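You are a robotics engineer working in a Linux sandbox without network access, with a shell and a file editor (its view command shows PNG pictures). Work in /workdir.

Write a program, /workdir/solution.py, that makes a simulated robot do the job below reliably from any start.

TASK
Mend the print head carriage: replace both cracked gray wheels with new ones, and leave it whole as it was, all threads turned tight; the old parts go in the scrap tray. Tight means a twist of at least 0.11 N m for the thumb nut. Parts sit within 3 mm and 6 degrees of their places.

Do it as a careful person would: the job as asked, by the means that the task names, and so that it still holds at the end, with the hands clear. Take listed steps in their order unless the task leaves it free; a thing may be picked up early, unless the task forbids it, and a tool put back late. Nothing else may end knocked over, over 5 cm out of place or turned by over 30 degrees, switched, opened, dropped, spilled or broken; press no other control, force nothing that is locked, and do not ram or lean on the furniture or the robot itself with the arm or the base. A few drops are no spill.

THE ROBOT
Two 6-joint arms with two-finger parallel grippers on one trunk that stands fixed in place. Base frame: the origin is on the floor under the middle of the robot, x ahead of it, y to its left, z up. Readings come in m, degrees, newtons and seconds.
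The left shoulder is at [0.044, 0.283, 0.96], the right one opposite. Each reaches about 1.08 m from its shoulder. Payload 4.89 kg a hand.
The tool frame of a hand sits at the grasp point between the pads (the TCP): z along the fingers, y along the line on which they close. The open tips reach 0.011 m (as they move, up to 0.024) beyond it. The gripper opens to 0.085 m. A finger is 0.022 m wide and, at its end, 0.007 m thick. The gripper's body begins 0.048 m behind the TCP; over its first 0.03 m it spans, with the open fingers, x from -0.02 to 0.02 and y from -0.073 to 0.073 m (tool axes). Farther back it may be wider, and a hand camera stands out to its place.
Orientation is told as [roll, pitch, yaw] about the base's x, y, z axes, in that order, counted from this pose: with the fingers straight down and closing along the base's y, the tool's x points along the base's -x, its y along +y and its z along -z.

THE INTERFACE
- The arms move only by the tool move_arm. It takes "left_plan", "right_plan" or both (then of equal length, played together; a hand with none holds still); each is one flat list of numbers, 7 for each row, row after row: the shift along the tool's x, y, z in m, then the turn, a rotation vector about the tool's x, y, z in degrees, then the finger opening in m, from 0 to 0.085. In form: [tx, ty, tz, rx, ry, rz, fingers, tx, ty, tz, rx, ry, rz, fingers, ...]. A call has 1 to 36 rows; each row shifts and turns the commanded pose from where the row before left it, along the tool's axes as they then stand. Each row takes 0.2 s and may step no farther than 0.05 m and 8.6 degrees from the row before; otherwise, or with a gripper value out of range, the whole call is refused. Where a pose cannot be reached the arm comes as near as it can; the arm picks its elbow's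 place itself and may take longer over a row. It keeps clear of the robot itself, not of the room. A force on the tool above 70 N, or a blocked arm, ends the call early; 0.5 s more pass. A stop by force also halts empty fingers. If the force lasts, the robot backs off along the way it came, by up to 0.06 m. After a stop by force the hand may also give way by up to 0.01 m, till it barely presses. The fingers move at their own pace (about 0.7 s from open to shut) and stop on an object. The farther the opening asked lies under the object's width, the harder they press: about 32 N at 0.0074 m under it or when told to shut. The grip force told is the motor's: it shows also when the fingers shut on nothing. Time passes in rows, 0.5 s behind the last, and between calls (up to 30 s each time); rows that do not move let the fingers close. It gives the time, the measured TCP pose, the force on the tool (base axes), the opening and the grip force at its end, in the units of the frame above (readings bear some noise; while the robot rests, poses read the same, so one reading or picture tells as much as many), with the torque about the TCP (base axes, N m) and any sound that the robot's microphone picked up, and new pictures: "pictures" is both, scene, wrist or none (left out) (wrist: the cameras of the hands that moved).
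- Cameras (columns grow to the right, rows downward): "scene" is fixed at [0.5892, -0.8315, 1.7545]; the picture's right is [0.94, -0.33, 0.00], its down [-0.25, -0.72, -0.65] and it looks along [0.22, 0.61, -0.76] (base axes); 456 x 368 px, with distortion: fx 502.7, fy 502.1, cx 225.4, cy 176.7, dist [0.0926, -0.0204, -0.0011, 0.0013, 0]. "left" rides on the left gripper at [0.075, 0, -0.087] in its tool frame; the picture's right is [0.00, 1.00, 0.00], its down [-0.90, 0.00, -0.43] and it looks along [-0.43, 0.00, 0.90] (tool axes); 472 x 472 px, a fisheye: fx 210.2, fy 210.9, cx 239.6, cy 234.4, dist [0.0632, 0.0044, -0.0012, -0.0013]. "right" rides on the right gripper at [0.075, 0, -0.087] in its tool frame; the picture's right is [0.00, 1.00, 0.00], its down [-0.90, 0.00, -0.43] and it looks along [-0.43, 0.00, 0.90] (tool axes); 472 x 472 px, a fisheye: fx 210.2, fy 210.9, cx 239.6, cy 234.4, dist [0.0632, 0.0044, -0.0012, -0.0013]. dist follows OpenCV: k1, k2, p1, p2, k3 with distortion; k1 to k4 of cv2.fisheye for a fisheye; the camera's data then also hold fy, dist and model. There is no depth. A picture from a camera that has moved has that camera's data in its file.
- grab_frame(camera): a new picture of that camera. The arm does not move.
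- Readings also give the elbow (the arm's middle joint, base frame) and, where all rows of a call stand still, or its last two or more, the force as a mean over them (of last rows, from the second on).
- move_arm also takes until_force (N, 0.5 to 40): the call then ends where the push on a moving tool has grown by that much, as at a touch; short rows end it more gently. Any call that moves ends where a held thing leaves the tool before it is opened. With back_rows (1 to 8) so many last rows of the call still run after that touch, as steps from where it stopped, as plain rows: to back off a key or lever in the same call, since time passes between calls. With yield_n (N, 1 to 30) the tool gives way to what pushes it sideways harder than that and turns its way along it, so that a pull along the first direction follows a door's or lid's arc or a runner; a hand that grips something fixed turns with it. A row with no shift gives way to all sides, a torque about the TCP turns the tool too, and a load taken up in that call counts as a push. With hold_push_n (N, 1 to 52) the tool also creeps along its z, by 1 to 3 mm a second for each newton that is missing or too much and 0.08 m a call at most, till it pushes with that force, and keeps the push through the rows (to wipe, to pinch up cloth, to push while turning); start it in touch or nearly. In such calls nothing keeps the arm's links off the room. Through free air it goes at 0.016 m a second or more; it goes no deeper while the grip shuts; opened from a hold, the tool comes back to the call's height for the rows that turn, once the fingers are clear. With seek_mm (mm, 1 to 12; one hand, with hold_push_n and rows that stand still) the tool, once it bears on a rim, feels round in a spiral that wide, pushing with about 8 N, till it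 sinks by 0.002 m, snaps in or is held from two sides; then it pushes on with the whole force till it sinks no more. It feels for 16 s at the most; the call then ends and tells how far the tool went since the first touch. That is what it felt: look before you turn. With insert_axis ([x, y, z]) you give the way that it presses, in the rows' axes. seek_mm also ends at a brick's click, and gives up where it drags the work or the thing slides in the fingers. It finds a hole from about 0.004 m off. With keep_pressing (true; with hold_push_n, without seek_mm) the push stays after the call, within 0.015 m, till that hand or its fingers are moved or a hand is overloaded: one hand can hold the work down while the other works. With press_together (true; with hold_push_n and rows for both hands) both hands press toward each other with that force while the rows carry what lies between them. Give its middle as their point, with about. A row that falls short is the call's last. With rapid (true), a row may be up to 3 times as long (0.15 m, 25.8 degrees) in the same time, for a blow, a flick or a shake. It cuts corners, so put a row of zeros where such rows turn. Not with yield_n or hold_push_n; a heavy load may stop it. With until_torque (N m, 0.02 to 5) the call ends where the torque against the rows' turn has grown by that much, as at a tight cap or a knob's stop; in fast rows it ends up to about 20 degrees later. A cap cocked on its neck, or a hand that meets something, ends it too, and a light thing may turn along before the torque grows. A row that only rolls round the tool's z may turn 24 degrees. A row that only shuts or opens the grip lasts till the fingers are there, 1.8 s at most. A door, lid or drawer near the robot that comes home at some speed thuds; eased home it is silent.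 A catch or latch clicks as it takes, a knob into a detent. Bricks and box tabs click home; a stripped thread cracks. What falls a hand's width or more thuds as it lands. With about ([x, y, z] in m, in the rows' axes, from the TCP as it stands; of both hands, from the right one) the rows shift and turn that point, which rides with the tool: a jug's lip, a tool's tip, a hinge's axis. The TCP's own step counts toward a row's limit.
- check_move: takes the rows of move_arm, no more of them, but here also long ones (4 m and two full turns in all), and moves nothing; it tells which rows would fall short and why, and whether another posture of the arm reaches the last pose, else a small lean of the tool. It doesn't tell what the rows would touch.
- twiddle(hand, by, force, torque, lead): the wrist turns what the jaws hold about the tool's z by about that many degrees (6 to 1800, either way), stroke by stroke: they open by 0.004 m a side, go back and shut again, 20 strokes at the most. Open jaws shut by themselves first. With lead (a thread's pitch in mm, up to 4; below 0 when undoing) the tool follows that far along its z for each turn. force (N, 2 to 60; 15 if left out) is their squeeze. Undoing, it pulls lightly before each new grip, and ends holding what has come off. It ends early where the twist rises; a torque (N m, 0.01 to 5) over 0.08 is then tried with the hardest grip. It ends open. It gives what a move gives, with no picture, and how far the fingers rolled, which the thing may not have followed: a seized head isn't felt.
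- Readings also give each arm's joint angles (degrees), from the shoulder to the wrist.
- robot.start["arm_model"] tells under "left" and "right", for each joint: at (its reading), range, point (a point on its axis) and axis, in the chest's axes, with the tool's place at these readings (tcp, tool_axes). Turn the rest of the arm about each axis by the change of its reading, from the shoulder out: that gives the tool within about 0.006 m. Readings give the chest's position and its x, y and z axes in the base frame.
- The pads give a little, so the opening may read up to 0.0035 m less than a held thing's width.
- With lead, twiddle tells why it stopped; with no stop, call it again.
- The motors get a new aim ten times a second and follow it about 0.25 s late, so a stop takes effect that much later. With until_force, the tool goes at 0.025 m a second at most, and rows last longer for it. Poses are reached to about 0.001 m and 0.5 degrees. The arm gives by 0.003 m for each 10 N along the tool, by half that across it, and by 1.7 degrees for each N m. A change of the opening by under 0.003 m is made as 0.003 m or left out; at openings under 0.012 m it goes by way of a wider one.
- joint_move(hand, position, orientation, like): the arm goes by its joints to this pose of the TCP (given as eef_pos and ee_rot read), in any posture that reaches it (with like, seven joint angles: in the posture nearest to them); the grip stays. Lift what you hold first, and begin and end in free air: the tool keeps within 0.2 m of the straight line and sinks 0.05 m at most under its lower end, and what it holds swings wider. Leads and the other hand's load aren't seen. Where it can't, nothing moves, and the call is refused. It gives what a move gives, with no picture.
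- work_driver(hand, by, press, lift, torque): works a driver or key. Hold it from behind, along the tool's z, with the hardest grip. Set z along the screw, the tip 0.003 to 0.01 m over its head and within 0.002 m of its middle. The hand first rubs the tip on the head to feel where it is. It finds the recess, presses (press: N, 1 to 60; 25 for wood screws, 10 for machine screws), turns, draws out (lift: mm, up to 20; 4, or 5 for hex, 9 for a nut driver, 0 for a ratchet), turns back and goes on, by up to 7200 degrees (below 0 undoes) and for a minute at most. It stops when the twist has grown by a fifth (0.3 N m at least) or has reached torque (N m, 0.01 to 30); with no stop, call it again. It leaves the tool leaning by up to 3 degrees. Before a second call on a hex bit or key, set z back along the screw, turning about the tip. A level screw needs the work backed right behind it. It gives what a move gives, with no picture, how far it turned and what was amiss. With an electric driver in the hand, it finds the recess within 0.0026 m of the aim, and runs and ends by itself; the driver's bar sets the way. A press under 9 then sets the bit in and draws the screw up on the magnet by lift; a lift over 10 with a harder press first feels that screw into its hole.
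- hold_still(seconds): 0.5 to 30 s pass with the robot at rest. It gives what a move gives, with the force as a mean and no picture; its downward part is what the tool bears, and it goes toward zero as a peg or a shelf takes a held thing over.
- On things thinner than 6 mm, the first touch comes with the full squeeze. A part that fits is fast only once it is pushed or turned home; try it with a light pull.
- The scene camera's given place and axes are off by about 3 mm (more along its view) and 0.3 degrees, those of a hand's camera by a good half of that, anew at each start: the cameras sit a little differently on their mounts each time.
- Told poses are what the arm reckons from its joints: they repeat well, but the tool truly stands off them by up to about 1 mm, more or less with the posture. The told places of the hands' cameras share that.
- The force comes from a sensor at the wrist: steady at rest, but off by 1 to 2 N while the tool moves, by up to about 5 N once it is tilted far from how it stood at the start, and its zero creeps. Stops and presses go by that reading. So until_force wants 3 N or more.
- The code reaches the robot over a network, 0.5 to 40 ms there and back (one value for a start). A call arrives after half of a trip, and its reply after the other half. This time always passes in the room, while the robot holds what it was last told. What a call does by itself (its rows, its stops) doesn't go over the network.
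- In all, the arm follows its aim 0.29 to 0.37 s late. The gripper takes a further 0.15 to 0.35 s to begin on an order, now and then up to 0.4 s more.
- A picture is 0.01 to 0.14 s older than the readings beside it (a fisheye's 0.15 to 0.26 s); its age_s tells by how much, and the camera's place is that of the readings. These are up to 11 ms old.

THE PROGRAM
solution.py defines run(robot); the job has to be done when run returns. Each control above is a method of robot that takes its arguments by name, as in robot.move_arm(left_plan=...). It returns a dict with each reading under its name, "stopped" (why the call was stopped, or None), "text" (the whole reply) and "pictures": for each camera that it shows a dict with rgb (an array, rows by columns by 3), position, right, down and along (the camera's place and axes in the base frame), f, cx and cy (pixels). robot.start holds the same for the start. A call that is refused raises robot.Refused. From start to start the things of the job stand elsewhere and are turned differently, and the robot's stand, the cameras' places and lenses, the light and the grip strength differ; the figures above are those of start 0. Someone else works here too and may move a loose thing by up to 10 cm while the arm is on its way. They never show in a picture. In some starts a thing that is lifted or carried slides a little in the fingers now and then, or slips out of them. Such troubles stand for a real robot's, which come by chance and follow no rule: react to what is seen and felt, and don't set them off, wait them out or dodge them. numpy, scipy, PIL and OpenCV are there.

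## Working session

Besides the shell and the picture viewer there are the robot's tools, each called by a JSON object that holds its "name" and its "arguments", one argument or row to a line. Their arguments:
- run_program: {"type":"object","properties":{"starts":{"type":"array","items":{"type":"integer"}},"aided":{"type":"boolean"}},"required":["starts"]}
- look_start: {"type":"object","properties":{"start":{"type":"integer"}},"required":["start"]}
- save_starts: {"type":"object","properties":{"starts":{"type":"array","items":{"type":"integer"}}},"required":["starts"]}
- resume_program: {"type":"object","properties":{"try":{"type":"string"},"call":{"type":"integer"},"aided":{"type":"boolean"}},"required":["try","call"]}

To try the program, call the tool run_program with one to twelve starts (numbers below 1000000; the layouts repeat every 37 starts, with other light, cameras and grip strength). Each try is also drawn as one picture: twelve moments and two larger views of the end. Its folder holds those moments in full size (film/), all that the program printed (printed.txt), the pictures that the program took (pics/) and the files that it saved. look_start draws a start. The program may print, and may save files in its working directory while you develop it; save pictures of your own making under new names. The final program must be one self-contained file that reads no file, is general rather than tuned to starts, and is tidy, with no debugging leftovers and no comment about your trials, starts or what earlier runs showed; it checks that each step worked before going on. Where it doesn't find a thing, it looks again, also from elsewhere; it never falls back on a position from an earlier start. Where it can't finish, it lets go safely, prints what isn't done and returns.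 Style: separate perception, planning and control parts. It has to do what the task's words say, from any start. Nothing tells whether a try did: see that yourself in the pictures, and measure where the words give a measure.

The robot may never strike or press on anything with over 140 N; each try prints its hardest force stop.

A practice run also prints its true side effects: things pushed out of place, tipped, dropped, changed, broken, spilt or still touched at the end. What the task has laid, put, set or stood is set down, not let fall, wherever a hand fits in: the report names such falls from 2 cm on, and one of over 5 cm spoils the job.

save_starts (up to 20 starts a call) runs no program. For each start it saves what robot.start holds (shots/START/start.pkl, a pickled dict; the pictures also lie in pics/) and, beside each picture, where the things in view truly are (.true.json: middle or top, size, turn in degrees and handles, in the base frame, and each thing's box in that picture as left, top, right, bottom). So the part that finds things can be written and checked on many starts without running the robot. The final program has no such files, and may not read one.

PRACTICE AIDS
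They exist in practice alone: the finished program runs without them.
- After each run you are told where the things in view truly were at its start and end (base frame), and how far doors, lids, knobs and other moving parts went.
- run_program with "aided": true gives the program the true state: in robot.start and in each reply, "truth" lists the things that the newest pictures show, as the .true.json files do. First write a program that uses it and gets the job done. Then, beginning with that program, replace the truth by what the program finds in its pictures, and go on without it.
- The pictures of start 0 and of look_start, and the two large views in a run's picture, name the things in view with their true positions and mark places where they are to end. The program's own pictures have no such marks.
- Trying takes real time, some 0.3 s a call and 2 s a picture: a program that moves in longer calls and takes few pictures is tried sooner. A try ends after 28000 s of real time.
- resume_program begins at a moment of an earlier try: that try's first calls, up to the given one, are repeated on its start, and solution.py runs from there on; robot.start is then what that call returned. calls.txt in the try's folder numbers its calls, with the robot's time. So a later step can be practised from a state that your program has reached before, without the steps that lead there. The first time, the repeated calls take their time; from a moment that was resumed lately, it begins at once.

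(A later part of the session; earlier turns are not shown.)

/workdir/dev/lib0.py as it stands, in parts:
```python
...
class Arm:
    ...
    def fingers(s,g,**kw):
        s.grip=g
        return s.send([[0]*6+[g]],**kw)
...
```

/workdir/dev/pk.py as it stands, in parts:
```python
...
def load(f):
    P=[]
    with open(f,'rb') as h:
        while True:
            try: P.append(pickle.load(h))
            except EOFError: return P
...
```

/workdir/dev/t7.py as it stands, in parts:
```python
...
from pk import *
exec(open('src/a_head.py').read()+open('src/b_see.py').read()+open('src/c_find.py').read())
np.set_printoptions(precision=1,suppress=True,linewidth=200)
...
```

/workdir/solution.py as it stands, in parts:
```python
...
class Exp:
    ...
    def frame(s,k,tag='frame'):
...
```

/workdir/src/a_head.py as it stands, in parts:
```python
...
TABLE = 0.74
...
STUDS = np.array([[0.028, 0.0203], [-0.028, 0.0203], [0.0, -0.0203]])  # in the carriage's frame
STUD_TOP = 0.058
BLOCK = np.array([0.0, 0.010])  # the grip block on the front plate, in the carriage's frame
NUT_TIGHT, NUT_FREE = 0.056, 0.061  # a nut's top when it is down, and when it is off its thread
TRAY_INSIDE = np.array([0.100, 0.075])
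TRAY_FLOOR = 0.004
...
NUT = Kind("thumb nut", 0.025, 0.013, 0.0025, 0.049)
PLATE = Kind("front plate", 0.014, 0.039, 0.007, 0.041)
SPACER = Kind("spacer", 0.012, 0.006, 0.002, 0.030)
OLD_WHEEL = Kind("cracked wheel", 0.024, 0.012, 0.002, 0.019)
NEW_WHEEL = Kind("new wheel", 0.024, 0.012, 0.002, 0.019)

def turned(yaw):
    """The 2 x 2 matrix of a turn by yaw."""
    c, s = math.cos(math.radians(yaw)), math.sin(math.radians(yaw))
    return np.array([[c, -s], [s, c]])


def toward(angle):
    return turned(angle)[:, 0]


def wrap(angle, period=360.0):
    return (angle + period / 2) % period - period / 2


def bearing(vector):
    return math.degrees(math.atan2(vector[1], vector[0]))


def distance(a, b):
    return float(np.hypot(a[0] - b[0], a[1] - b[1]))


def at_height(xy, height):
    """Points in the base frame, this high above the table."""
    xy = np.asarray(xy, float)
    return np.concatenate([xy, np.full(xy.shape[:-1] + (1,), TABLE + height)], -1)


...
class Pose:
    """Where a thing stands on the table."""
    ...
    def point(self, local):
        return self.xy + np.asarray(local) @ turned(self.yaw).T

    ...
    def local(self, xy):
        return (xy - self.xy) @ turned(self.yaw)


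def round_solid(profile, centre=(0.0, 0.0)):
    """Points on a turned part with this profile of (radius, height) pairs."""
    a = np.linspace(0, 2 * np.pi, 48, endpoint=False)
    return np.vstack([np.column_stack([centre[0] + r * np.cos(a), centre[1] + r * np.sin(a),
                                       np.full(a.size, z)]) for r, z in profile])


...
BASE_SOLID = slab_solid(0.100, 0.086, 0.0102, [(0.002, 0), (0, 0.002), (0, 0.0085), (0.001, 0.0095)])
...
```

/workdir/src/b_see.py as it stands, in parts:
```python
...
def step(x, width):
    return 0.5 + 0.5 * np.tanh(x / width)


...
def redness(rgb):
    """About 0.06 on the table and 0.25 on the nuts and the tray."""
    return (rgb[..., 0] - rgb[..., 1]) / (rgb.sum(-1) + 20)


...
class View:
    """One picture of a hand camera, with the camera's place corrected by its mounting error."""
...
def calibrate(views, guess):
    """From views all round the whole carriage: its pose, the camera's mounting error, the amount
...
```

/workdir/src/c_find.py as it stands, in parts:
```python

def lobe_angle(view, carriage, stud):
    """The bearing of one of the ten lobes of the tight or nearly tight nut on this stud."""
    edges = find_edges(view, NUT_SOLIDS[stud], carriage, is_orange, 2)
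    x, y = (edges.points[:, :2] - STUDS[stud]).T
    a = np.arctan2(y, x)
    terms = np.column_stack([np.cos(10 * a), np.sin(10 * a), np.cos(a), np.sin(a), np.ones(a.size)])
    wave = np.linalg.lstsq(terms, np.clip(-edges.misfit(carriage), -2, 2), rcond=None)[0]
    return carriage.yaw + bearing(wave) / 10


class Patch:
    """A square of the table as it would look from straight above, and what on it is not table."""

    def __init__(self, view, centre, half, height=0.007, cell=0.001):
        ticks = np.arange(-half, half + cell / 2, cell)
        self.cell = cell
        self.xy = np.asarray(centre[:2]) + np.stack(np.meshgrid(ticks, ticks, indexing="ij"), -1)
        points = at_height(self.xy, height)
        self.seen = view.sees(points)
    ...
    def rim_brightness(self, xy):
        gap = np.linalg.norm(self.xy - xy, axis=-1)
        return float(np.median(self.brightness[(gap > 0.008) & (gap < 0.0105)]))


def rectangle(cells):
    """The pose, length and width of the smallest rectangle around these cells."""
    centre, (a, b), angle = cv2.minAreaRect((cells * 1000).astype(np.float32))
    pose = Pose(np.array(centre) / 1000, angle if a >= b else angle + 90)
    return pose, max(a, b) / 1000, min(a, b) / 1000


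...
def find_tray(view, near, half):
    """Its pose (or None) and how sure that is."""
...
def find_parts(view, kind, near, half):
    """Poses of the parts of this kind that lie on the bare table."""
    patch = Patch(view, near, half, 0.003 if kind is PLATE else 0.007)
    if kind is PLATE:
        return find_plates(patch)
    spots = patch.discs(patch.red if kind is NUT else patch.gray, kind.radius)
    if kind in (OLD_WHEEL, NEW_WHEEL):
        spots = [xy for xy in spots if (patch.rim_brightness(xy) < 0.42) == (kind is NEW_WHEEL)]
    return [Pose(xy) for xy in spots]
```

View /workdir/dev/m.png

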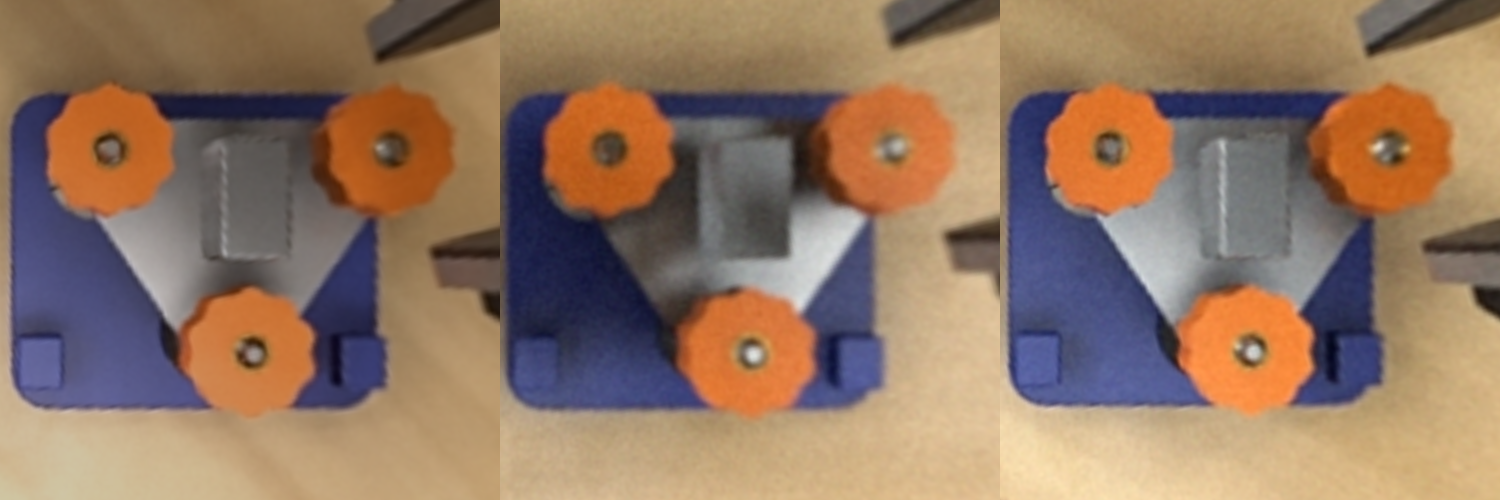

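```bash
cd /workdir && python3 --version && python3 - <<'EOF'
s=open('src/c_find.py').read()
a=s.index('def lobe_angle'); b=s.index('class Patch')
s=s[:a]+s[b:]
s=s.replace('''    if kind in (OLD_WHEEL, NEW_WHEEL):
        spots = [xy for xy in spots if (patch.rim_brightness(xy) < 0.42) == (kind is NEW_WHEEL)]
    return [Pose(xy) for xy in spots]
''','''    darkest, brightest = {NEW_WHEEL: (0.0, 0.66), OLD_WHEEL: (0.55, 1.05)}.get(kind, (0.0, np.inf))
    return [Pose(xy) for xy in spots if darkest <= patch.rim_brightness(xy) <= brightest]


def count_scrapped(view, tray):
    """How many wheels lie in the tray, going by the area of gray in it."""
    patch = Patch(view, tray.xy, 0.07, TRAY_FLOOR + 0.007)
    inside = np.all(np.abs(tray.local(patch.xy)) < TRAY_INSIDE / 2, -1)
    gray = inside & patch.seen & (redness(patch.rgb) < 0.07)
    return round(np.sum(gray) * patch.cell ** 2 / (math.pi * 0.0125 ** 2))


def find_new_wheels(views):
    """Dark discs on the table, those that the most views agree on first."""
    groups = []
    for view in views:
        for pose in find_parts(view, NEW_WHEEL, view.place, 0.3):
            group = next((g for g in groups if distance(g[0], pose.xy) < 0.02), None)
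            if group is None:
                groups.append([pose.xy])
            else:
                group.append(pose.xy)
    return [Pose(np.mean(group, 0)) for group in sorted(groups, key=len, reverse=True)]


def table_top(views):
    """A grid of places, and which of them most views show as bare table. The floor is redder."""
    votes = 0
    for view in views:
        patch = Patch(view, (0.8, 0.15), 0.65, 0.0, 0.005)
        r, g, b = np.moveaxis(cv2.blur(patch.rgb, (3, 3)), -1, 0)
        bare = patch.clear & (2 * g - r - b > 0.07 * (r - b + 10))
        votes = votes + patch.seen * (2.0 * bare - 1)
    return patch.xy, ndimage.uniform_filter((votes > 0).astype(float), 5) > 0.5
''')
open('src/c_find.py','w').write(s)
s=open('src/a_head.py').read()
s=s.replace('''def turned(yaw):''','''@dataclass(frozen=True, eq=False)
class Station:
    """A place on the carriage at which the hand works, in the carriage's frame."""
    spot: np.ndarray
    closing: float  # the fingers clear the grip block when they close within 30 degrees of this
    camera: float  # from this side the hand's camera sees the most of the base


AT_STUDS = [Station(STUDS[0], 106, 196), Station(STUDS[1], 74, -16), Station(STUDS[2], 0, 90)]
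AT_BLOCK = Station(BLOCK, 0, 270)


def turned(yaw):''',1)
s=s.replace('''def round_solid(''','''@dataclass(eq=False)
class Part:
    kind: Kind
    station: Station
    pose: Pose = None  # where it was last known to lie; None while it is on the carriage
    top: float = NUT_TIGHT  # of a nut on its stud, as last felt


def round_solid(''',1)
open('src/a_head.py','w').write(s)
EOF
cat > src/d_plan.py <<'EOF'


# ======================================================================================
# Planning
# ======================================================================================

TIP = 0.0245  # from the TCP to the tips of nearly shut fingers
CARRY = 0.076  # at this height of the tips, what they hold clears the studs


class Reach:
    """Where one arm gets to, with its fingers pointing down or leaning outward."""

    def __init__(self, side):
        self.sign = 1 if side == "left" else -1
        self.foot = np.array([0.06, 0.42 * self.sign])

    def radius(self, xy):
        return np.linalg.norm(xy - self.foot, axis=-1)

    @staticmethod
    def limit(lean=0.0, height=CARRY):
        """How far from the arm's foot the finger tips get with the elbow still a little bent."""
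        s, c = math.sin(math.radians(lean)), math.cos(math.radians(lean))
        hand = 0.242 + TIP
        wrist_rise = TABLE + height + hand * c - 0.1 * s - 0.96
        return math.hypot(math.sqrt(0.795 ** 2 - wrist_rise ** 2) + hand * s + 0.1 * c, 0.134)

    def lean(self, xy):
        """The least lean with which the hand works at this place; infinite if none will do."""
        return next((lean for lean in (0, 12, 18, 24, 30, 36) if self.radius(xy) <= self.limit(lean)),
                    math.inf)

    def clamp(self, xy, height=CARRY):
        """The nearest place that the upright hand gets to."""
        return self.foot + (xy - self.foot) * min(1.0, self.limit(0, height) / self.radius(xy))

    def heading(self, xy):
        """The hand's yaw there with the wrist in the middle of its range, camera toward the robot."""
        return bearing(xy - self.foot) + self.sign * math.degrees(math.asin(0.134 / self.radius(xy)))

    def yaw_like(self, xy, yaw, period=360.0):
        """Of the yaws equal to this one but for the period, the one that suits the wrist best."""
        middle = self.heading(xy)
        return middle + float(np.clip(wrap(yaw - middle, period), -170, 170))


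def outside_of(pose, size, xy):
    """How far places lie outside a rectangle."""
    return np.linalg.norm(np.maximum(np.abs(pose.local(xy)) - np.asarray(size) / 2, 0), axis=-1)


class Ground:
    """The table top: where parts can be laid aside, and where the carriage can be slid to."""

    def __init__(self, grid, bare, carriage, tray, wheels):
        things = [(carriage.xy, 0.1), (tray.xy, 0.09)] + [(wheel.xy, 0.025) for wheel in wheels]
        for xy, radius in things:
            bare = bare | (np.linalg.norm(grid - xy, axis=-1) < radius)
        room = ndimage.distance_transform_edt(np.pad(bare, 1))[1:-1, 1:-1]
        self.xy, self.room = grid[bare], room[bare] * distance(grid[0, 0], grid[0, 1])
        self.front = min(xy[0] for xy, _ in things) - 0.02

    def bears(self, xy):
        return np.linalg.norm(self.xy - xy, axis=1).min() < 0.025

    def free_spot(self, kind, reach, carriage, tray, taken, helper=None):
        """A place for a part near the carriage or, with a helper, between the two arms."""
        xy, extra = self.xy, max(0.0, kind.radius - 0.013)
        from_carriage = np.linalg.norm(xy - carriage.xy, axis=1)
        fit = (reach.radius(xy) < reach.limit() - 0.012) & (from_carriage > 0.12 + extra)
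        fit &= outside_of(tray, TRAY_INSIDE, xy) > 0.05 + extra
        for place, radius in taken:
            fit &= np.linalg.norm(xy - place, axis=1) > 0.045 + radius + extra
        cost = from_carriage if helper is None else helper.radius(xy) + 0.3 * from_carriage
        cost = cost + 10 * np.maximum(0.06 + extra - self.room, 0) + 3 * np.maximum(self.front - xy[:, 0], 0)
        fit &= self.room > 0.03 + extra
        return xy[fit][np.argmin(cost[fit])] if fit.any() else None

    def working_pose(self, reach, carriage, tray, taken):
        """The nearest free pose of the carriage in which the upright hand gets to every stud."""
        outline = BASE_SOLID[:28, :2]
        outline = np.vstack([outline, (outline + np.roll(outline, 1, 0)) / 2])
        places = self.xy[self.room > 0.06]
        for xy in [carriage.xy, *places[np.argsort(np.linalg.norm(places - carriage.xy, axis=1))[:3000]]]:
            pose = Pose(xy, carriage.yaw)
            if reach.radius(pose.point(STUDS)).max() > reach.limit() - 0.008:
                continue
            if xy is carriage.xy or (
                    outside_of(tray, TRAY_INSIDE, pose.point(outline)).min() > 0.012
                    and all(outside_of(pose, (0.100, 0.086), place) > radius + 0.012 for place, radius in taken)):
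                return pose
        return None
EOF
cat > src/e_arm.py <<'EOF'


# ======================================================================================
# Control
# ======================================================================================

class Missed(Exception):
    """A step did not work out this time."""


def orientation(yaw, pitch=0.0, roll=0.0):
    return Rotation.from_euler("xyz", [roll, pitch, yaw], degrees=True).as_matrix() * [-1, 1, -1]


class Arm:
    """One arm, told in terms of its finger tips: their place, their height, the hand's yaw."""

    def __init__(self, robot, side):
        self.robot, self.side, self.reach = robot, side, Reach(side)
        self.reading = robot.start
        self.opening = 0.085
        self.lean = 0.0
        self.load = None
        self.mount = np.zeros(6)

    def read(self, name):
        return np.array(self.reading[f"{self.side}_{name}"], float)

    @property
    def tips(self):
        roll, pitch, yaw = self.read("ee_rot")
        return self.read("eef_pos") + TIP * orientation(yaw, pitch, roll)[:, 2]

    @property
    def xy(self):
        return self.tips[:2]

    @property
    def height(self):
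        return self.tips[2] - TABLE

    @property
    def yaw(self):
        """Counted on through full turns, as the wrist does."""
        joints = self.read("joint angles")
        rough = joints[6] - joints[0]
        return rough + wrap(self.read("ee_rot")[2] - rough)

    @property
    def width(self):
        return float(self.read("grip_width"))

    @property
    def twist(self):
        """The torque against a clockwise turn."""
        return float(self.read("wrist_torque")[2])

    def row(self, down=0.0, roll=0.0):
        return [0.0, 0.0, down, 0.0, 0.0, roll, self.opening]

    def rolls(self, angle, pace=24.0):
        """Rows that turn the hand clockwise about its fingers."""
        n = math.ceil(abs(angle) / pace)
        return [self.row(roll=angle / n) for _ in range(n)]

    def still(self, n=2):
        return [self.row()] * n

    def play(self, rows, **guard):
        """Run the rows. True if the guard ended them."""
        for k in range(0, len(rows), 36):
            plan = {f"{self.side}_plan": [float(v) for row in rows[k:k + 36] for v in row]}
            self.reading = self.robot.move_arm(**plan, pictures="none", **guard)
            if self.load and self.width < self.load.kind.width - 0.005:
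                part, self.load = self.load, None
                part.pose = Pose(self.xy)
                raise Missed(f"the {part.kind.name} slipped out of the fingers")
            if self.reading["stopped"] and not guard:
                raise Missed(self.reading["stopped"])
            if self.reading["stopped"]:
                return True
        return False

    def move(self, xy, height, yaw=None, lean=None, pace=0.04, still=1, **guard):
        """Go there in a straight line. A lean is outward when the camera is on the far side."""
        (roll0, pitch0, _), yaw0 = self.read("ee_rot"), self.yaw
        yaw = yaw0 if yaw is None else yaw
        self.lean = self.lean if lean is None else lean
        shift = at_height(xy, height) - TIP * orientation(yaw, self.lean)[:, 2] - self.read("eef_pos")
        n = max(1, math.ceil(max(np.linalg.norm(shift) / pace, abs(self.lean - pitch0) / 4)))
        if self.lean and pitch0 > 2:
            n = max(n, math.ceil(abs(yaw - yaw0) / 6))
        spare = yaw - yaw0 - float(np.clip(yaw - yaw0, -6 * n, 6 * n))
        before, after = (spare, 0.0) if self.lean else (0.0, spare)
        rows = self.rolls(-before)
        axes = orientation(yaw0, pitch0, roll0) @ Rotation.from_euler("z", -before, degrees=True).as_matrix()
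        for t in np.arange(1, n + 1) / n:
            following = orientation(yaw0 + before + (yaw - yaw0 - spare) * t,
                                    pitch0 + (self.lean - pitch0) * t, roll0 * (1 - t))
            turn = Rotation.from_matrix(axes.T @ following).as_rotvec(degrees=True)
            rows.append([*(axes.T @ shift / n), *turn, self.opening])
            axes = following
        return self.play(rows + self.rolls(-after) + self.still(still), **guard)

    def rise(self, height=CARRY):
        if self.height < height - 0.003:
            self.move(self.xy, height, pace=0.008 if self.load else 0.02, still=0)

    def travel(self, xy, yaw, height=CARRY, lean=0.0):
        """Go there clear of the things on the table, and come to rest."""
        self.rise()
        self.move(xy, height, yaw, lean, pace=0.025 if self.load else 0.04, still=2)
        if distance(self.xy, xy) > 0.006:
            raise Missed(f"the {self.side} hand fell short of its aim")

    def poise(self, xy, height, yaw):
        """Stand exactly there. The arm ignores tiny steps, so corrections ride on steps down."""
        for _ in range(3):
            for above in (0.006, 0.003, 0.0):
                self.move(xy, height + above, yaw, pace=0.01)
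            if distance(self.xy, xy) < 0.0003:
                return

    def descend(self, height):
        """Go straight down through what should be free air."""
        for _ in range(2):
            self.move(self.xy, height, pace=0.005, still=0, until_force=4)
            if self.height < height + 0.002:
                return
        raise Missed("something is in the way of the hand")

    def touch(self, height):
        """Feel down to a little under this height. The height of the touch, or None."""
        for _ in range(2):
            if not self.move(self.xy, height - 0.004, pace=0.002, still=0, until_force=3.5):
                return None
            if self.height < height + 0.002:
                break
        return self.height

    def seek(self):
        """Feel for the stud with the held part, then take the push off."""
        if not self.play(self.still(), hold_push_n=8, seek_mm=2):
            self.play([self.row(down=-0.004)])
        self.move(self.xy, self.height + 0.0025)

    def jaws(self, opening):
        self.opening = max(0.0, opening)
        self.play(self.still(1))

    def grip(self, width):
        """Shut the fingers on something of this width. False if they find nothing like it."""
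        self.jaws(width - 0.010)
        return abs(self.width - width) < 0.003

    def let_go(self, clearance=0.008):
        self.load = None
        self.jaws(min(0.085, self.width + clearance))

    def weight(self):
        """The downward force on the hand at rest."""
        self.play(self.still(4))
        return -float(self.read("mean force")[2])

    def look(self):
        picture = self.robot.grab_frame(camera=self.side)["pictures"][self.side]
        return View(picture, self.mount, 0.0 if self.load else self.width)

    def look_at(self, xy, height, side=1):
        """A view with the camera nearly over this place and the fingers to one side of it."""
        if not self.load:
            self.opening = 0.05
        place = self.reach.clamp(xy + 0.06 * toward(self.reach.heading(xy) + 90 * side), height)
        self.travel(place, self.reach.heading(place) + 90 * side, height)
        return self.look()

    def rest(self):
        """Out of the way, beside the table."""
        place = np.array([0.5, 0.55 * self.reach.sign])
        self.rise(0.12)
        self.travel(place, self.reach.heading(place), 0.24)
EOF
cat > src/f_job.py <<'EOF'


class Job:
    """The steps of the repair. Each raises Missed unless it has seen or felt that it worked."""

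    def __init__(self, robot):
        self.arms = [Arm(robot, "left"), Arm(robot, "right")]
        self.arm = self.main = self.arms[0]
        self.nuts = [Part(NUT, station) for station in AT_STUDS]
        self.plate = Part(PLATE, AT_BLOCK)
        self.spacers, self.old_wheels, self.new_wheels = (
            [Part(kind, station) for station in AT_STUDS[:2]] for kind in (SPACER, OLD_WHEEL, NEW_WHEEL))
        self.parts = self.nuts + [self.plate] + self.spacers + self.old_wheels + self.new_wheels
        self.carriage = self.home = self.tray = self.ground = None
        self.bias = np.zeros(2)
        self.scrapped = 0
        self.attempt = 0

    def steps(self):
        yield "find the carriage, the tray and the new wheels", self.survey, ()
        yield "measure the carriage", self.measure, ()
        for part in self.nuts + [self.plate] + self.spacers:
            yield f"take off a {part.kind.name}", self.remove, (part,)
        for part in self.old_wheels:
            yield "put a cracked wheel in the scrap tray", self.scrap, (part,)
        for part in self.new_wheels + self.spacers + [self.plate]:
            yield f"put on a {part.kind.name}", self.fit, (part,)
        for part in self.nuts:
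            yield "screw on a thumb nut", self.screw_on, (part,)
        for part in self.nuts:
            yield "tighten a thumb nut", self.tighten, (part,)
        yield "set the carriage back in its place", self.put_back, ()

    def carry_out(self, step, arguments):
        for self.attempt in range(6):
            try:
                self.clear_hand()
                step(*arguments)
                return True
            except Missed as reason:
                print(f"Trying again: {reason}")
        return False

    def clear_hand(self):
        """After a miss: lay down what is held, let go of anything else and rise."""
        if self.arm.load:
            self.lay_aside(self.arm.load)
        if self.arm.height < CARRY - 0.003:
            self.arm.let_go()
            self.arm.rise()

    def withdraw(self):
        try:
            self.clear_hand()
        except Missed:
            if self.arm.load:
                self.arm.touch(self.arm.load.kind.hold)
            self.arm.let_go()
        self.arm.rest()

    def use(self, arm):
        if arm is not self.arm:
            self.arm.rest()
            self.arm = arm

    # ---- Finding things --------------------------------------------------------------

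    def survey(self):
        views, side = [], (-1) ** self.attempt
        for arm, places in zip(self.arms[::-1], ([-0.25, -0.05], [0.55, 0.37, 0.17])):
            self.use(arm)
            views += [arm.look_at(np.array([0.78, y]), 0.2, side * arm.reach.sign) for y in places]
        self.carriage, self.tray = (
            max((find(view, view.place, 0.3) for view in views), key=lambda found: found[1])[0]
            for find in (find_carriage, find_tray))
        if self.carriage is None or self.tray is None:
            raise Missed("the carriage or the tray is not to be seen")
        wheels = [pose for pose in find_new_wheels(views) if self.is_loose(pose)][:2]
        if len(wheels) < 2:
            raise Missed("the new wheels are not to be seen")
        for part, pose in zip(self.new_wheels, wheels):
            part.pose = pose
        self.ground = Ground(*table_top(views), self.carriage, self.tray, wheels)
        self.main = min(self.arms, key=lambda arm: arm.reach.radius(self.carriage.point(STUDS)).max())

    def is_loose(self, pose):
        """Whether a part seen there lies on the table itself."""
        return (outside_of(self.carriage, (0.100, 0.086), pose.xy) > 0.003
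                and outside_of(self.tray, TRAY_INSIDE, pose.xy) > 0.005)

    def taken(self, but=None):
        return [(part.pose.xy, part.kind.radius) for part in self.parts if part.pose and part is not but]

    def track(self, name, find, near):
        """Look for a thing where it is expected, then from higher up and along the table."""
        side = (1 if self.arm.yaw > self.arm.reach.heading(self.arm.xy) else -1) * (-1) ** self.attempt
        for _ in range(3):
            pose = find(self.arm.look_at(near, 0.1, side), near)
            if pose and distance(pose.xy, near) < 0.03:
                return pose
            for aside in (0.0, -0.15, 0.15, -0.3, 0.3):
                if pose is None:
                    side = -side
                    place = np.array([near[0], np.clip(near[1] + aside, -0.45, 0.75)])
                    pose = find(self.arm.look_at(place, 0.18, side), place)
            if pose is None:
                break
            near = pose.xy
        raise Missed(f"the {name} is not to be seen")

    def locate(self, part):
        def find(view, near):
            poses = [pose for pose in find_parts(view, part.kind, near, 0.2)
                     if self.is_loose(pose) and self.ground.bears(pose.xy)
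                     and all(distance(pose.xy, xy) > radius + 0.004 for xy, radius in self.taken(part))]
            return min(poses, key=lambda pose: distance(pose.xy, near), default=None)

        part.pose = self.track(part.kind.name, find, part.pose.xy)

    def locate_tray(self):
        self.tray = self.track("tray", lambda view, near: find_tray(view, near, 0.2)[0], self.tray.xy)

    def locate_carriage(self):
        last = self.carriage
        self.carriage = self.track(
            "carriage", lambda view, near: find_carriage(view, near, 0.2, last.yaw)[0], last.xy)
        if self.home and distance(self.carriage.xy, last.xy) > 0.04:  # someone else has moved it
            self.home = self.carriage

    def measure(self):
        """Walk the camera round the carriage: that fixes both its pose and the camera's mount."""
        self.use(self.main)
        self.locate_carriage()
        arm, views = self.arm, []
        for turn, height in ((0, 0.13), (135, CARRY), (45, CARRY), (-45, CARRY), (-135, CARRY)):
            place = arm.reach.clamp(self.carriage.xy, height)
            arm.travel(place, arm.reach.heading(place) + turn + 10 * self.attempt - 10, height)
            views.append(arm.look())
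        pose, mount, bias, share = calibrate(views, self.carriage)
        if share < 0.55:
            raise Missed("the views of the carriage do not agree")
        self.carriage, self.home, arm.mount, self.bias = pose, pose, mount, bias

    def sight(self, station):
        """Hover over a station and measure the carriage afresh. Where the station is."""
        arm = self.arm
        for _ in range(3):
            place = arm.reach.clamp(self.carriage.point(station.spot))
            arm.travel(place, arm.reach.yaw_like(place, self.carriage.yaw + station.camera + 180))
            pose, share = fit_base(arm.look(), Pose(self.carriage.xy + self.bias, self.carriage.yaw))
            if share > 0.45:
                self.carriage = Pose(pose.xy - self.bias, pose.yaw)
                xy = self.carriage.point(station.spot)
                if arm.reach.radius(xy) > arm.reach.limit() + 0.01:
                    raise Missed("the carriage stands too far out")
                return xy
            opening = arm.opening
            self.locate_carriage()
            arm.opening = opening
        raise Missed("the carriage cannot be measured")

    def grip_yaw(self, station):
        return self.arm.reach.yaw_like(self.carriage.point(station.spot),
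                                       self.carriage.yaw + station.closing - 90, 180)

    # ---- Loose parts -----------------------------------------------------------------

    def leaning_yaw(self, xy, lean):
        """The camera goes on the side away from the card, or on top of a leaning hand."""
        reach = self.arm.reach
        side = 1 if self.arm.yaw > reach.heading(self.arm.xy) else -1
        return reach.heading(xy) + (165 * side if lean else 0)

    def lower_onto(self, part, yaw, lean=0.0):
        """Bring open fingers down round a part on the table. Where it then lies from the tips."""
        ahead = -min(0.007, 0.0004 * lean) * toward(yaw)
        self.arm.opening = max(part.kind.width, 0.024) + (0.020 if self.attempt % 3 < 2 else 0.010)
        self.arm.travel(part.pose.xy + ahead, yaw, lean=lean)
        self.arm.descend(part.kind.hold + 0.011 * math.sin(math.radians(lean)))

    def lift(self, part, lean):
        """Take a part off the table, only to carry it."""
        self.lower_onto(part, self.leaning_yaw(part.pose.xy, lean), lean)
        if not self.arm.grip(part.kind.width):
            raise Missed(f"the fingers missed the {part.kind.name}")
        self.arm.load = part
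        self.arm.rise()

    def pick_up(self, part):
        """Take a part off the table with two grips at right angles, which centre it in the hand."""
        self.use(self.main)
        self.locate(part)
        if self.arm.reach.lean(part.pose.xy):
            self.fetch(part)
        arm, kind, xy = self.arm, part.kind, part.pose.xy
        middle = arm.reach.heading(xy)
        if kind is PLATE:
            last = arm.reach.yaw_like(xy, part.pose.yaw + self.grip_yaw(AT_BLOCK) - self.carriage.yaw)
        else:
            last = middle + 45 + 25 * (self.attempt % 3 - 1) * (self.attempt > 1)
        turn = math.copysign(90, last - middle)
        self.lower_onto(part, last - turn)
        opening = arm.opening
        if not arm.grip(0.024 if kind is PLATE else kind.width):
            raise Missed(f"the fingers missed the {kind.name}")
        arm.jaws(opening)
        arm.play(arm.rolls(-turn) + arm.still())
        if not arm.grip(kind.width):
            raise Missed(f"the fingers missed the {kind.name}")
        arm.load = part
        arm.rise()

    def fetch(self, part):
        """Bring a far part to where the main hand can stand upright over it."""
        if self.main.reach.lean(part.pose.xy) > 24:
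            self.use(min(self.arms, key=lambda arm: arm.reach.radius(part.pose.xy)))
            self.locate(part)
        lean = self.arm.reach.lean(part.pose.xy)
        if lean == math.inf or part.kind is PLATE:
            raise Missed(f"the {part.kind.name} lies out of reach")
        helper = None if self.arm is self.main else self.arm.reach
        spot = self.spot_for(part, helper)
        self.lift(part, max(lean, self.arm.reach.lean(spot)))
        self.set_down(part, spot)
        self.use(self.main)
        self.locate(part)

    def spot_for(self, part, helper=None):
        taken = self.taken(part) + [(xy, 0.0) for xy in self.bad_spots]
        spot = self.ground.free_spot(part.kind, self.main.reach, self.carriage, self.tray, taken, helper)
        if spot is None:
            raise Missed(f"there is no room for the {part.kind.name}")
        return spot

    def set_down(self, part, xy, floor=0.0):
        """Let go of the held part once it is felt to stand on the floor expected there."""
        arm = self.arm
        lean = max(arm.lean, arm.reach.lean(xy))
        if lean == math.inf:
            raise Missed(f"the place for the {part.kind.name} is out of reach")
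        yaw = self.leaning_yaw(xy, lean)
        arm.travel(xy, yaw, lean=lean)
        self.bad_spots.append(xy)
        height = floor + part.kind.hold + 0.011 * math.sin(math.radians(lean))
        arm.descend(height + 0.012)
        felt = arm.touch(height)
        if felt is None or felt > height + 0.007:
            raise Missed(f"the {part.kind.name} does not stand there")
        self.bad_spots.pop()
        part.pose = Pose(arm.xy)
        arm.let_go()
        arm.rise()

    def lay_aside(self, part, helper=None):
        if helper is None and self.arm is not self.main:
            helper = self.arm.reach
        self.set_down(part, self.spot_for(part, helper))

    # ---- Parts on the studs ----------------------------------------------------------

    def take_off(self, part):
        arm, kind = self.arm, part.kind
        arm.opening = kind.width + 0.008
        xy = self.sight(part.station)
        height = (part.top - 0.012 if kind is NUT else kind.seat) + kind.hold
        arm.poise(xy, 0.066, self.grip_yaw(part.station))
        arm.descend(height)
        unloaded = arm.weight()
        if not arm.grip(kind.width):
            part.pose = Pose(xy)
            raise Missed(f"the {kind.name} is not on its stud")
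        arm.load = part
        for lifted, most in ((height + 0.006, 1.8), (CARRY, 2.2))[kind is not NUT:]:
            arm.move(arm.xy, lifted, pace=0.004, still=0)
            if arm.weight() - unloaded > most:
                arm.move(arm.xy, height, pace=0.003)
                arm.let_go()
                raise Missed(f"the {kind.name} takes the carriage with it")

    def take(self, part):
        """Get a part into the main hand, wherever it is."""
        self.use(self.main)
        if part.pose and distance(part.pose.xy, self.carriage.point(part.station.spot)) < 0.004 \
                and self.attempt % 2:  # it slipped right over its stud, and may be back on it
            part.pose = None
        if part.pose:
            self.pick_up(part)
            return
        if part.kind is NUT:
            self.unscrew(part)
        self.take_off(part)

    def remove(self, part):
        if part is self.nuts[0] and part.pose is None:
            self.bring_within_reach()
        if part.pose and self.is_loose(part.pose):
            self.use(self.main)
            self.locate(part)
        else:
            self.take(part)
            self.lay_aside(part)

    def scrap(self, part):
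        self.use(self.main)
        self.locate_tray()
        if count_scrapped(self.arm.look(), self.tray) <= self.scrapped:
            self.bring_to_tray(part)
            self.locate_tray()
            if count_scrapped(self.arm.look(), self.tray) <= self.scrapped:
                raise Missed("the cracked wheel is not in the tray")
        self.scrapped += 1

    def bring_to_tray(self, part):
        nearest = min(self.arms, key=lambda arm: arm.reach.radius(self.tray.xy))
        if nearest is self.main or self.main.reach.lean(self.tray.xy + [0.015, 0]) <= 18:
            self.take(part)
        else:
            if part.pose is None or not self.is_loose(part.pose):
                self.take(part)
                self.lay_aside(part, nearest.reach)
            self.use(nearest)
            self.locate(part)
            lean = nearest.reach.lean(part.pose.xy)
            if lean == math.inf:
                raise Missed("the cracked wheel lies out of reach")
            self.lift(part, lean)
        self.locate_tray()
        outward = toward(self.arm.reach.heading(self.tray.xy))
        self.set_down(part, self.tray.xy + (0.016, -0.012)[self.scrapped] * outward, TRAY_FLOOR)

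    def fit(self, part):
        self.take(part)
        arm, kind = self.arm, part.kind
        xy = self.sight(part.station)
        seated = kind.seat + kind.hold
        arm.poise(xy, STUD_TOP + 0.005 + kind.hold, self.grip_yaw(part.station))
        felt = arm.touch(seated)
        if felt is not None and felt > seated + 0.004:
            arm.seek()
            felt = arm.touch(seated)
        if felt is None or not -0.003 < felt - seated < 0.004 or distance(arm.xy, xy) > 0.004:
            raise Missed(f"the {kind.name} does not go down on its stud")
        part.pose, part.top = None, NUT_FREE
        arm.let_go()
        arm.rise()

    # ---- The nuts --------------------------------------------------------------------

    def spin(self, nut, sense):
        """Run a slack nut down (sense 1) or up (-1) with the finger tips pressed on its top."""
        arm, push = self.arm, 0.002 + 0.0005 * min(self.attempt, 2)
        arm.opening = 0.010
        xy = self.sight(nut.station)
        arm.poise(xy, NUT_FREE + 0.003, arm.reach.heading(xy) + 168 * sense)
        tops = [arm.touch(NUT_TIGHT)]
        if tops[0] is None:
            nut.pose = Pose(xy)
            raise Missed("the thumb nut is not on its stud")
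        arm.move(xy, tops[0] + 0.003)
        while True:
            down = arm.height - tops[-1] + push + (0.0004 if sense > 0 else -0.0002)
            arm.play([arm.row(down)] + arm.rolls(336 * sense) + arm.still())
            tops.append(arm.height)
            nut.top = tops[-1]
            if sense > 0:
                done = nut.top < NUT_TIGHT + (0.0003 if tops[-2] - nut.top > 0.0003 else 0.0012)
            else:
                done = len(tops) > 2 and min(tops[-2:]) > NUT_FREE - 0.0005
            if done or len(tops) > 4 and sense * (tops[-5] - nut.top) < 0.001:
                break
            arm.play([arm.row(-push - 0.003), arm.row()] + arm.rolls(-336 * sense) + arm.still())
        arm.play([arm.row(-push - 0.008)])

    def grip_nut(self, nut, turn):
        """Grip a nut across two flats, which hold best, starting this far round from the middle
        of the hand's free arc. The hand's torque reading with no load."""
        arm = self.arm
        arm.opening = 0.032
        xy = self.sight(nut.station)
        arm.poise(xy, nut.top + 0.006, self.grip_yaw(nut.station) + turn)
        arm.descend(nut.top - 0.0075)
        zero = self.mean_twist(4)
        for tries_left in (2, 1, 0):
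            if not arm.grip(NUT.width):
                raise Missed("the fingers missed the thumb nut")
            if arm.width < 0.02545 or not tries_left:
                return zero
            further = math.copysign(15 if arm.width > 0.0258 else 6, turn)
            arm.jaws(0.032)
            arm.play(arm.rolls(further) + arm.still(1))

    def mean_twist(self, count):
        readings = []
        for _ in range(count):
            self.arm.play(self.arm.still(1))
            readings.append(self.arm.twist)
        return float(np.mean(readings))

    def wrench(self, nut, sense):
        """One stroke on a nut, with the carriage pressed onto the table so that it stays put.
        Clockwise, it ends once the nut is tight. The twist felt at the end."""
        arm, push = self.arm, 0.0075 + 0.001 * min(self.attempt, 2)
        zero = self.grip_nut(nut, 30 * sense)
        end, height = self.grip_yaw(nut.station) - 30 * sense, arm.height
        arm.play([arm.row(push / 2)] * 2 + arm.still(1))
        twists = [0.0]
        while sense * (arm.yaw - end) > 1 and not (sense > 0 and felt_twist(twists) >= ENOUGH):
            wanted = np.clip(120 * (0.17 - twists[-1]), 2, 15) if sense > 0 else 60
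            arm.play(arm.rolls(sense * min(wanted, abs(arm.yaw - end)), 8) + arm.still())
            twists.append(sense * (arm.twist - zero))
        sunk = height - arm.height
        arm.play([arm.row(sunk - push)])
        rubbed = arm.height < PLATE.seat + 0.004
        arm.jaws(0.032)
        if rubbed:
            raise Missed("the fingers slid down onto the plate")
        return felt_twist(twists) if sense > 0 else twists[-1]

    def unscrew(self, nut):
        if nut.top < NUT_FREE - 0.001:
            if not any(self.wrench(nut, -1) < 0.05 for _ in range(4)):
                raise Missed("the thumb nut does not come loose")
        self.spin(nut, -1)
        if nut.top < NUT_FREE - 0.0008:
            raise Missed("the thumb nut does not come up")

    def screw_on(self, nut):
        if nut.pose or self.attempt % 3 == 2:
            self.fit(nut)
        self.spin(nut, 1)
        if nut.top > NUT_TIGHT + 0.0015:
            raise Missed("the thumb nut does not run down")

    def tighten(self, nut):
        for _ in range(6):
            twist = self.wrench(nut, 1)
            if twist >= ENOUGH:
                return
            if twist < 0.04:
                self.spin(nut, 1)
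        raise Missed("the thumb nut does not get tight")

    # ---- The carriage as a whole -----------------------------------------------------

    def slide(self, goal, nuts):
        """Slide the carriage over the table by one of these tight nuts; which one it was."""
        arm = self.arm
        nut = min(nuts, key=lambda n: max(arm.reach.radius(pose.point(n.station.spot))
                                          for pose in (self.carriage, goal)))
        self.grip_nut(nut, 10)
        turn = float(np.clip(wrap(goal.yaw - self.carriage.yaw), -60, 60))
        target = goal.point(nut.station.spot)
        pace = min(0.004, (distance(arm.xy, target) + 1e-4) / (abs(turn) / 3 + 1))
        arm.move(target, arm.height + 0.0003, arm.yaw + turn, pace=pace)
        arm.jaws(0.032)
        self.carriage = Pose(goal.xy, self.carriage.yaw + turn)
        self.sight(nut.station)
        return nut

    def bring_within_reach(self):
        goal = self.ground.working_pose(self.arm.reach, self.carriage, self.tray, self.taken())
        if goal is None:
            raise Missed("there is no room for the carriage within reach")
        if distance(goal.xy, self.carriage.xy) > 0.002:
            self.slide(goal, self.nuts[1:])

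    def put_back(self):
        def in_place():
            return (distance(self.carriage.xy, self.home.xy) < 0.02
                    and abs(wrap(self.carriage.yaw - self.home.yaw)) < 15)

        self.arm.opening = 0.032
        self.sight(AT_STUDS[2])
        if not in_place():
            self.tighten(self.slide(self.home, self.nuts))
            self.sight(AT_STUDS[2])
        if not in_place():
            raise Missed("the carriage is not in its place")


ENOUGH = 0.155  # N m as felt: well over the 0.11 asked, as the readings are noisy


def felt_twist(twists):
    """The twist on a nut by the last readings. A long level run of them counts for more."""
    return max(np.mean(twists[-2:]), np.mean(twists[-5:]) + 0.02 if len(twists) > 5 else 0.0)


def run(robot):
    job = Job(robot)
    steps = list(job.steps())
    try:
        while steps and job.carry_out(*steps[0][1:]):
            steps.pop(0)
    except robot.Refused as refusal:
        print(f"The robot refused a move: {refusal}")
    try:
        job.withdraw()
    except (Missed, robot.Refused) as reason:
        print(f"The hand is not clear: {reason}")
    print("Not done: " + "; ".join(step[0] for step in steps) if steps else "The carriage is mended.")
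EOF
sed -i 's/        self.scrapped = 0$/        self.bad_spots = []\n        self.scrapped = 0/' src/f_job.py
cat > dev/trace.py <<'EOF'


# ---------------- development only ----------------
import pickle as _pickle, sys as _sys, time as _time, traceback as _tb
class _Rec:
    def __init__(s, robot):
        s.r = robot; s.start = robot.start; s.Refused = robot.Refused; s.n = 0; s.last = robot.start; s.T0 = _time.time(); s.job = None
        s.f = open('trace.txt', 'a')
    def where(s):
        f = _sys._getframe(2); names = []
        while f:
            if f.f_code.co_name in ('carry_out', 'run', '_run'): break
            if f.f_code.co_name not in ('play', '<listcomp>', '<genexpr>'): names.append(f.f_code.co_name)
            f = f.f_back
        return '.'.join(names[::-1])
    def note(s, *a): print('   #', *a, file=s.f, flush=True)
    def move_arm(s, **k):
        s.n += 1; r = s.last = s.r.move_arm(**k); h = 'left' if 'left_plan' in k else 'right'
        ro = r[h + '_ee_rot']; p = np.array(r[h + '_eef_pos']) + TIP * orientation(ro[2], ro[1], ro[0])[:, 2]
        F = r.get(h + '_mean force') or r[h + '_force']; T = r[h + '_wrist_torque']
        print('%d t%.0f r%.0f %s %s xy %.4f %.4f z%.1f rot %.1f %.1f %.1f j7 %.0f F %.1f %.1f %.1f T %.2f %.2f %.2f w%.1f g%.0f %s %s' % (
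            s.n, r['t'], _time.time() - s.T0, h[0], s.where(), p[0], p[1], (p[2] - TABLE) * 1e3, *ro, r[h + '_joint angles'][6], *F, *T, r[h + '_grip_width'] * 1e3,
            r[h + '_grasp_force'], (r['stopped'] or '')[:150].replace('the force on the tool changed by as much as was asked', 'TOUCH').split('; the commanded')[0],
            ' '.join(l for l in r['text'].split('\n') if 'sound' in l or 'microphone' in l)), file=s.f, flush=True)
        return r
    def grab_frame(s, camera):
        s.n += 1; r = s.r.grab_frame(camera=camera); arm = s.job.arm
        with open('pics.pks', 'ab') as f:
            _pickle.dump(dict(tag=s.where(), side=camera, call=s.n, pos=s.last[camera + '_eef_pos'], rot=s.last[camera + '_ee_rot'], w=0.0 if arm.load else s.last[camera + '_grip_width'],
                              mount=arm.mount, pic=r['pictures'][camera], truth=r.get('truth', [])), f)
        return r
_rec = None
def _show(v):
    if isinstance(v, Pose): return '(%.4f,%.4f,%.1f)' % (*v.xy, v.yaw)
    if isinstance(v, (tuple, list)): return '[' + ' '.join(_show(u) for u in v) + ']'
    if isinstance(v, np.ndarray): return str(np.round(v * 1e3, 1))
    if isinstance(v, float): return '%.4f' % v
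    return str(v)
def _noted(name, f):
    def g(*a, **k):
        v = f(*a, **k); _rec.note(name, _show(v)); return v
    return g
for _n in ('calibrate', 'find_parts', 'find_tray', 'count_scrapped', 'find_new_wheels'): globals()[_n] = _noted(_n, globals()[_n])
_fit = fit_base
def fit_base(view, guess):
    v = _fit(view, guess)
    if _sys._getframe(1).f_code.co_name == 'sight': _rec.note('fit_base', _show(v), 'moved', _show(v[0].xy - guess.xy), '%.1f' % (v[0].yaw - guess.yaw))
    return v
find_carriage = _noted('find_carriage', find_carriage)
Job.wrench = _noted('wrench', Job.wrench); Job.spot_for = _noted('spot', Job.spot_for)
_init = Job.__init__
def _job_init(self, robot): _init(self, robot); robot.job = self
Job.__init__ = _job_init
_run = run
def print(*a, _p=print, **k):
    if 'file' in k: return _p(*a, **k)
    _p('[%d]' % _rec.n, *a); _rec.note('PRINT', *a)
def run(robot):
    global _rec
    _rec = _Rec(robot); _run(_rec)
EOF
cat > dev/surveyonly.py <<'EOF'
def _steps(self):
    yield "survey", self.survey, ()
    yield "measure", self.measure, ()
    yield "reach", self.bring_within_reach, ()
    def far():
        for p in self.new_wheels:
            self.locate(p)
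            if self.arm.reach.lean(p.pose.xy): self.fetch(p)
        self.locate_tray()
    yield "far", far, ()
    yield "back", self.put_back, ()
Job.steps = _steps
Job.tighten = lambda self, nut: None
EOF
cat > build.sh <<'EOF'
#!/bin/sh
cd /workdir && cat src/a_head.py src/b_see.py src/c_find.py src/d_plan.py src/e_arm.py src/f_job.py "$@" > solution.py && python3 -c "import solution" && wc -l solution.py
EOF
chmod +x build.sh; ./build.sh dev/trace.py dev/surveyonly.py; python3 -c "
from solution import *
for l in (0,12,18,24,30,36): print(l,Reach.limit(l),Reach.limit(l,0.005))
print(Reach.limit(0,0.2))"
```

```text
Python 3.13.15
1311 solution.pyTraceback (most recent call last):
  File "<string>", line 3, in <module>
    for l in (0,12,18,24,30,36): print(l,Reach.limit(l),Reach.limit(l,0.005))
                                 ~~~~~^^^^^^^^^^^^^^^^^^^^^^^^^^^^^^^^^^^^^^^
  File "/workdir/solution.py", line 1295, in print
    _p('[%d]' % _rec.n, *a); _rec.note('PRINT', *a)
                ^^^^^^
AttributeError: 'NoneType' object has no attribute 'n'
```

```bash
cd /workdir && wc -l src/*.py dev/trace.py dev/surveyonly.py solution.py && ./build.sh && python3 -c "
from solution import *
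for l in (0,12,18,24,30,36): print(l,round(Reach.limit(l),4),round(Reach.limit(l,0.005),4))
print(Reach.limit(0,0.2))" && ./build.sh dev/trace.py dev/surveyonly.py
```

```text
   124 src/a_head.py
   188 src/b_see.py
   150 src/c_find.py
    93 src/d_plan.py
   181 src/e_arm.py
   502 src/f_job.py
    60 dev/trace.py
    13 dev/surveyonly.py
  1311 solution.py
  2622 total
1238 solution.py
0 0.8956 0.9033
12 0.9519 0.9573
18 0.9778 0.9816
24 1.0016 1.0036
30 1.0228 1.0229
36 1.0411 1.0391
0.8662462706984436
1311 solution.py
```

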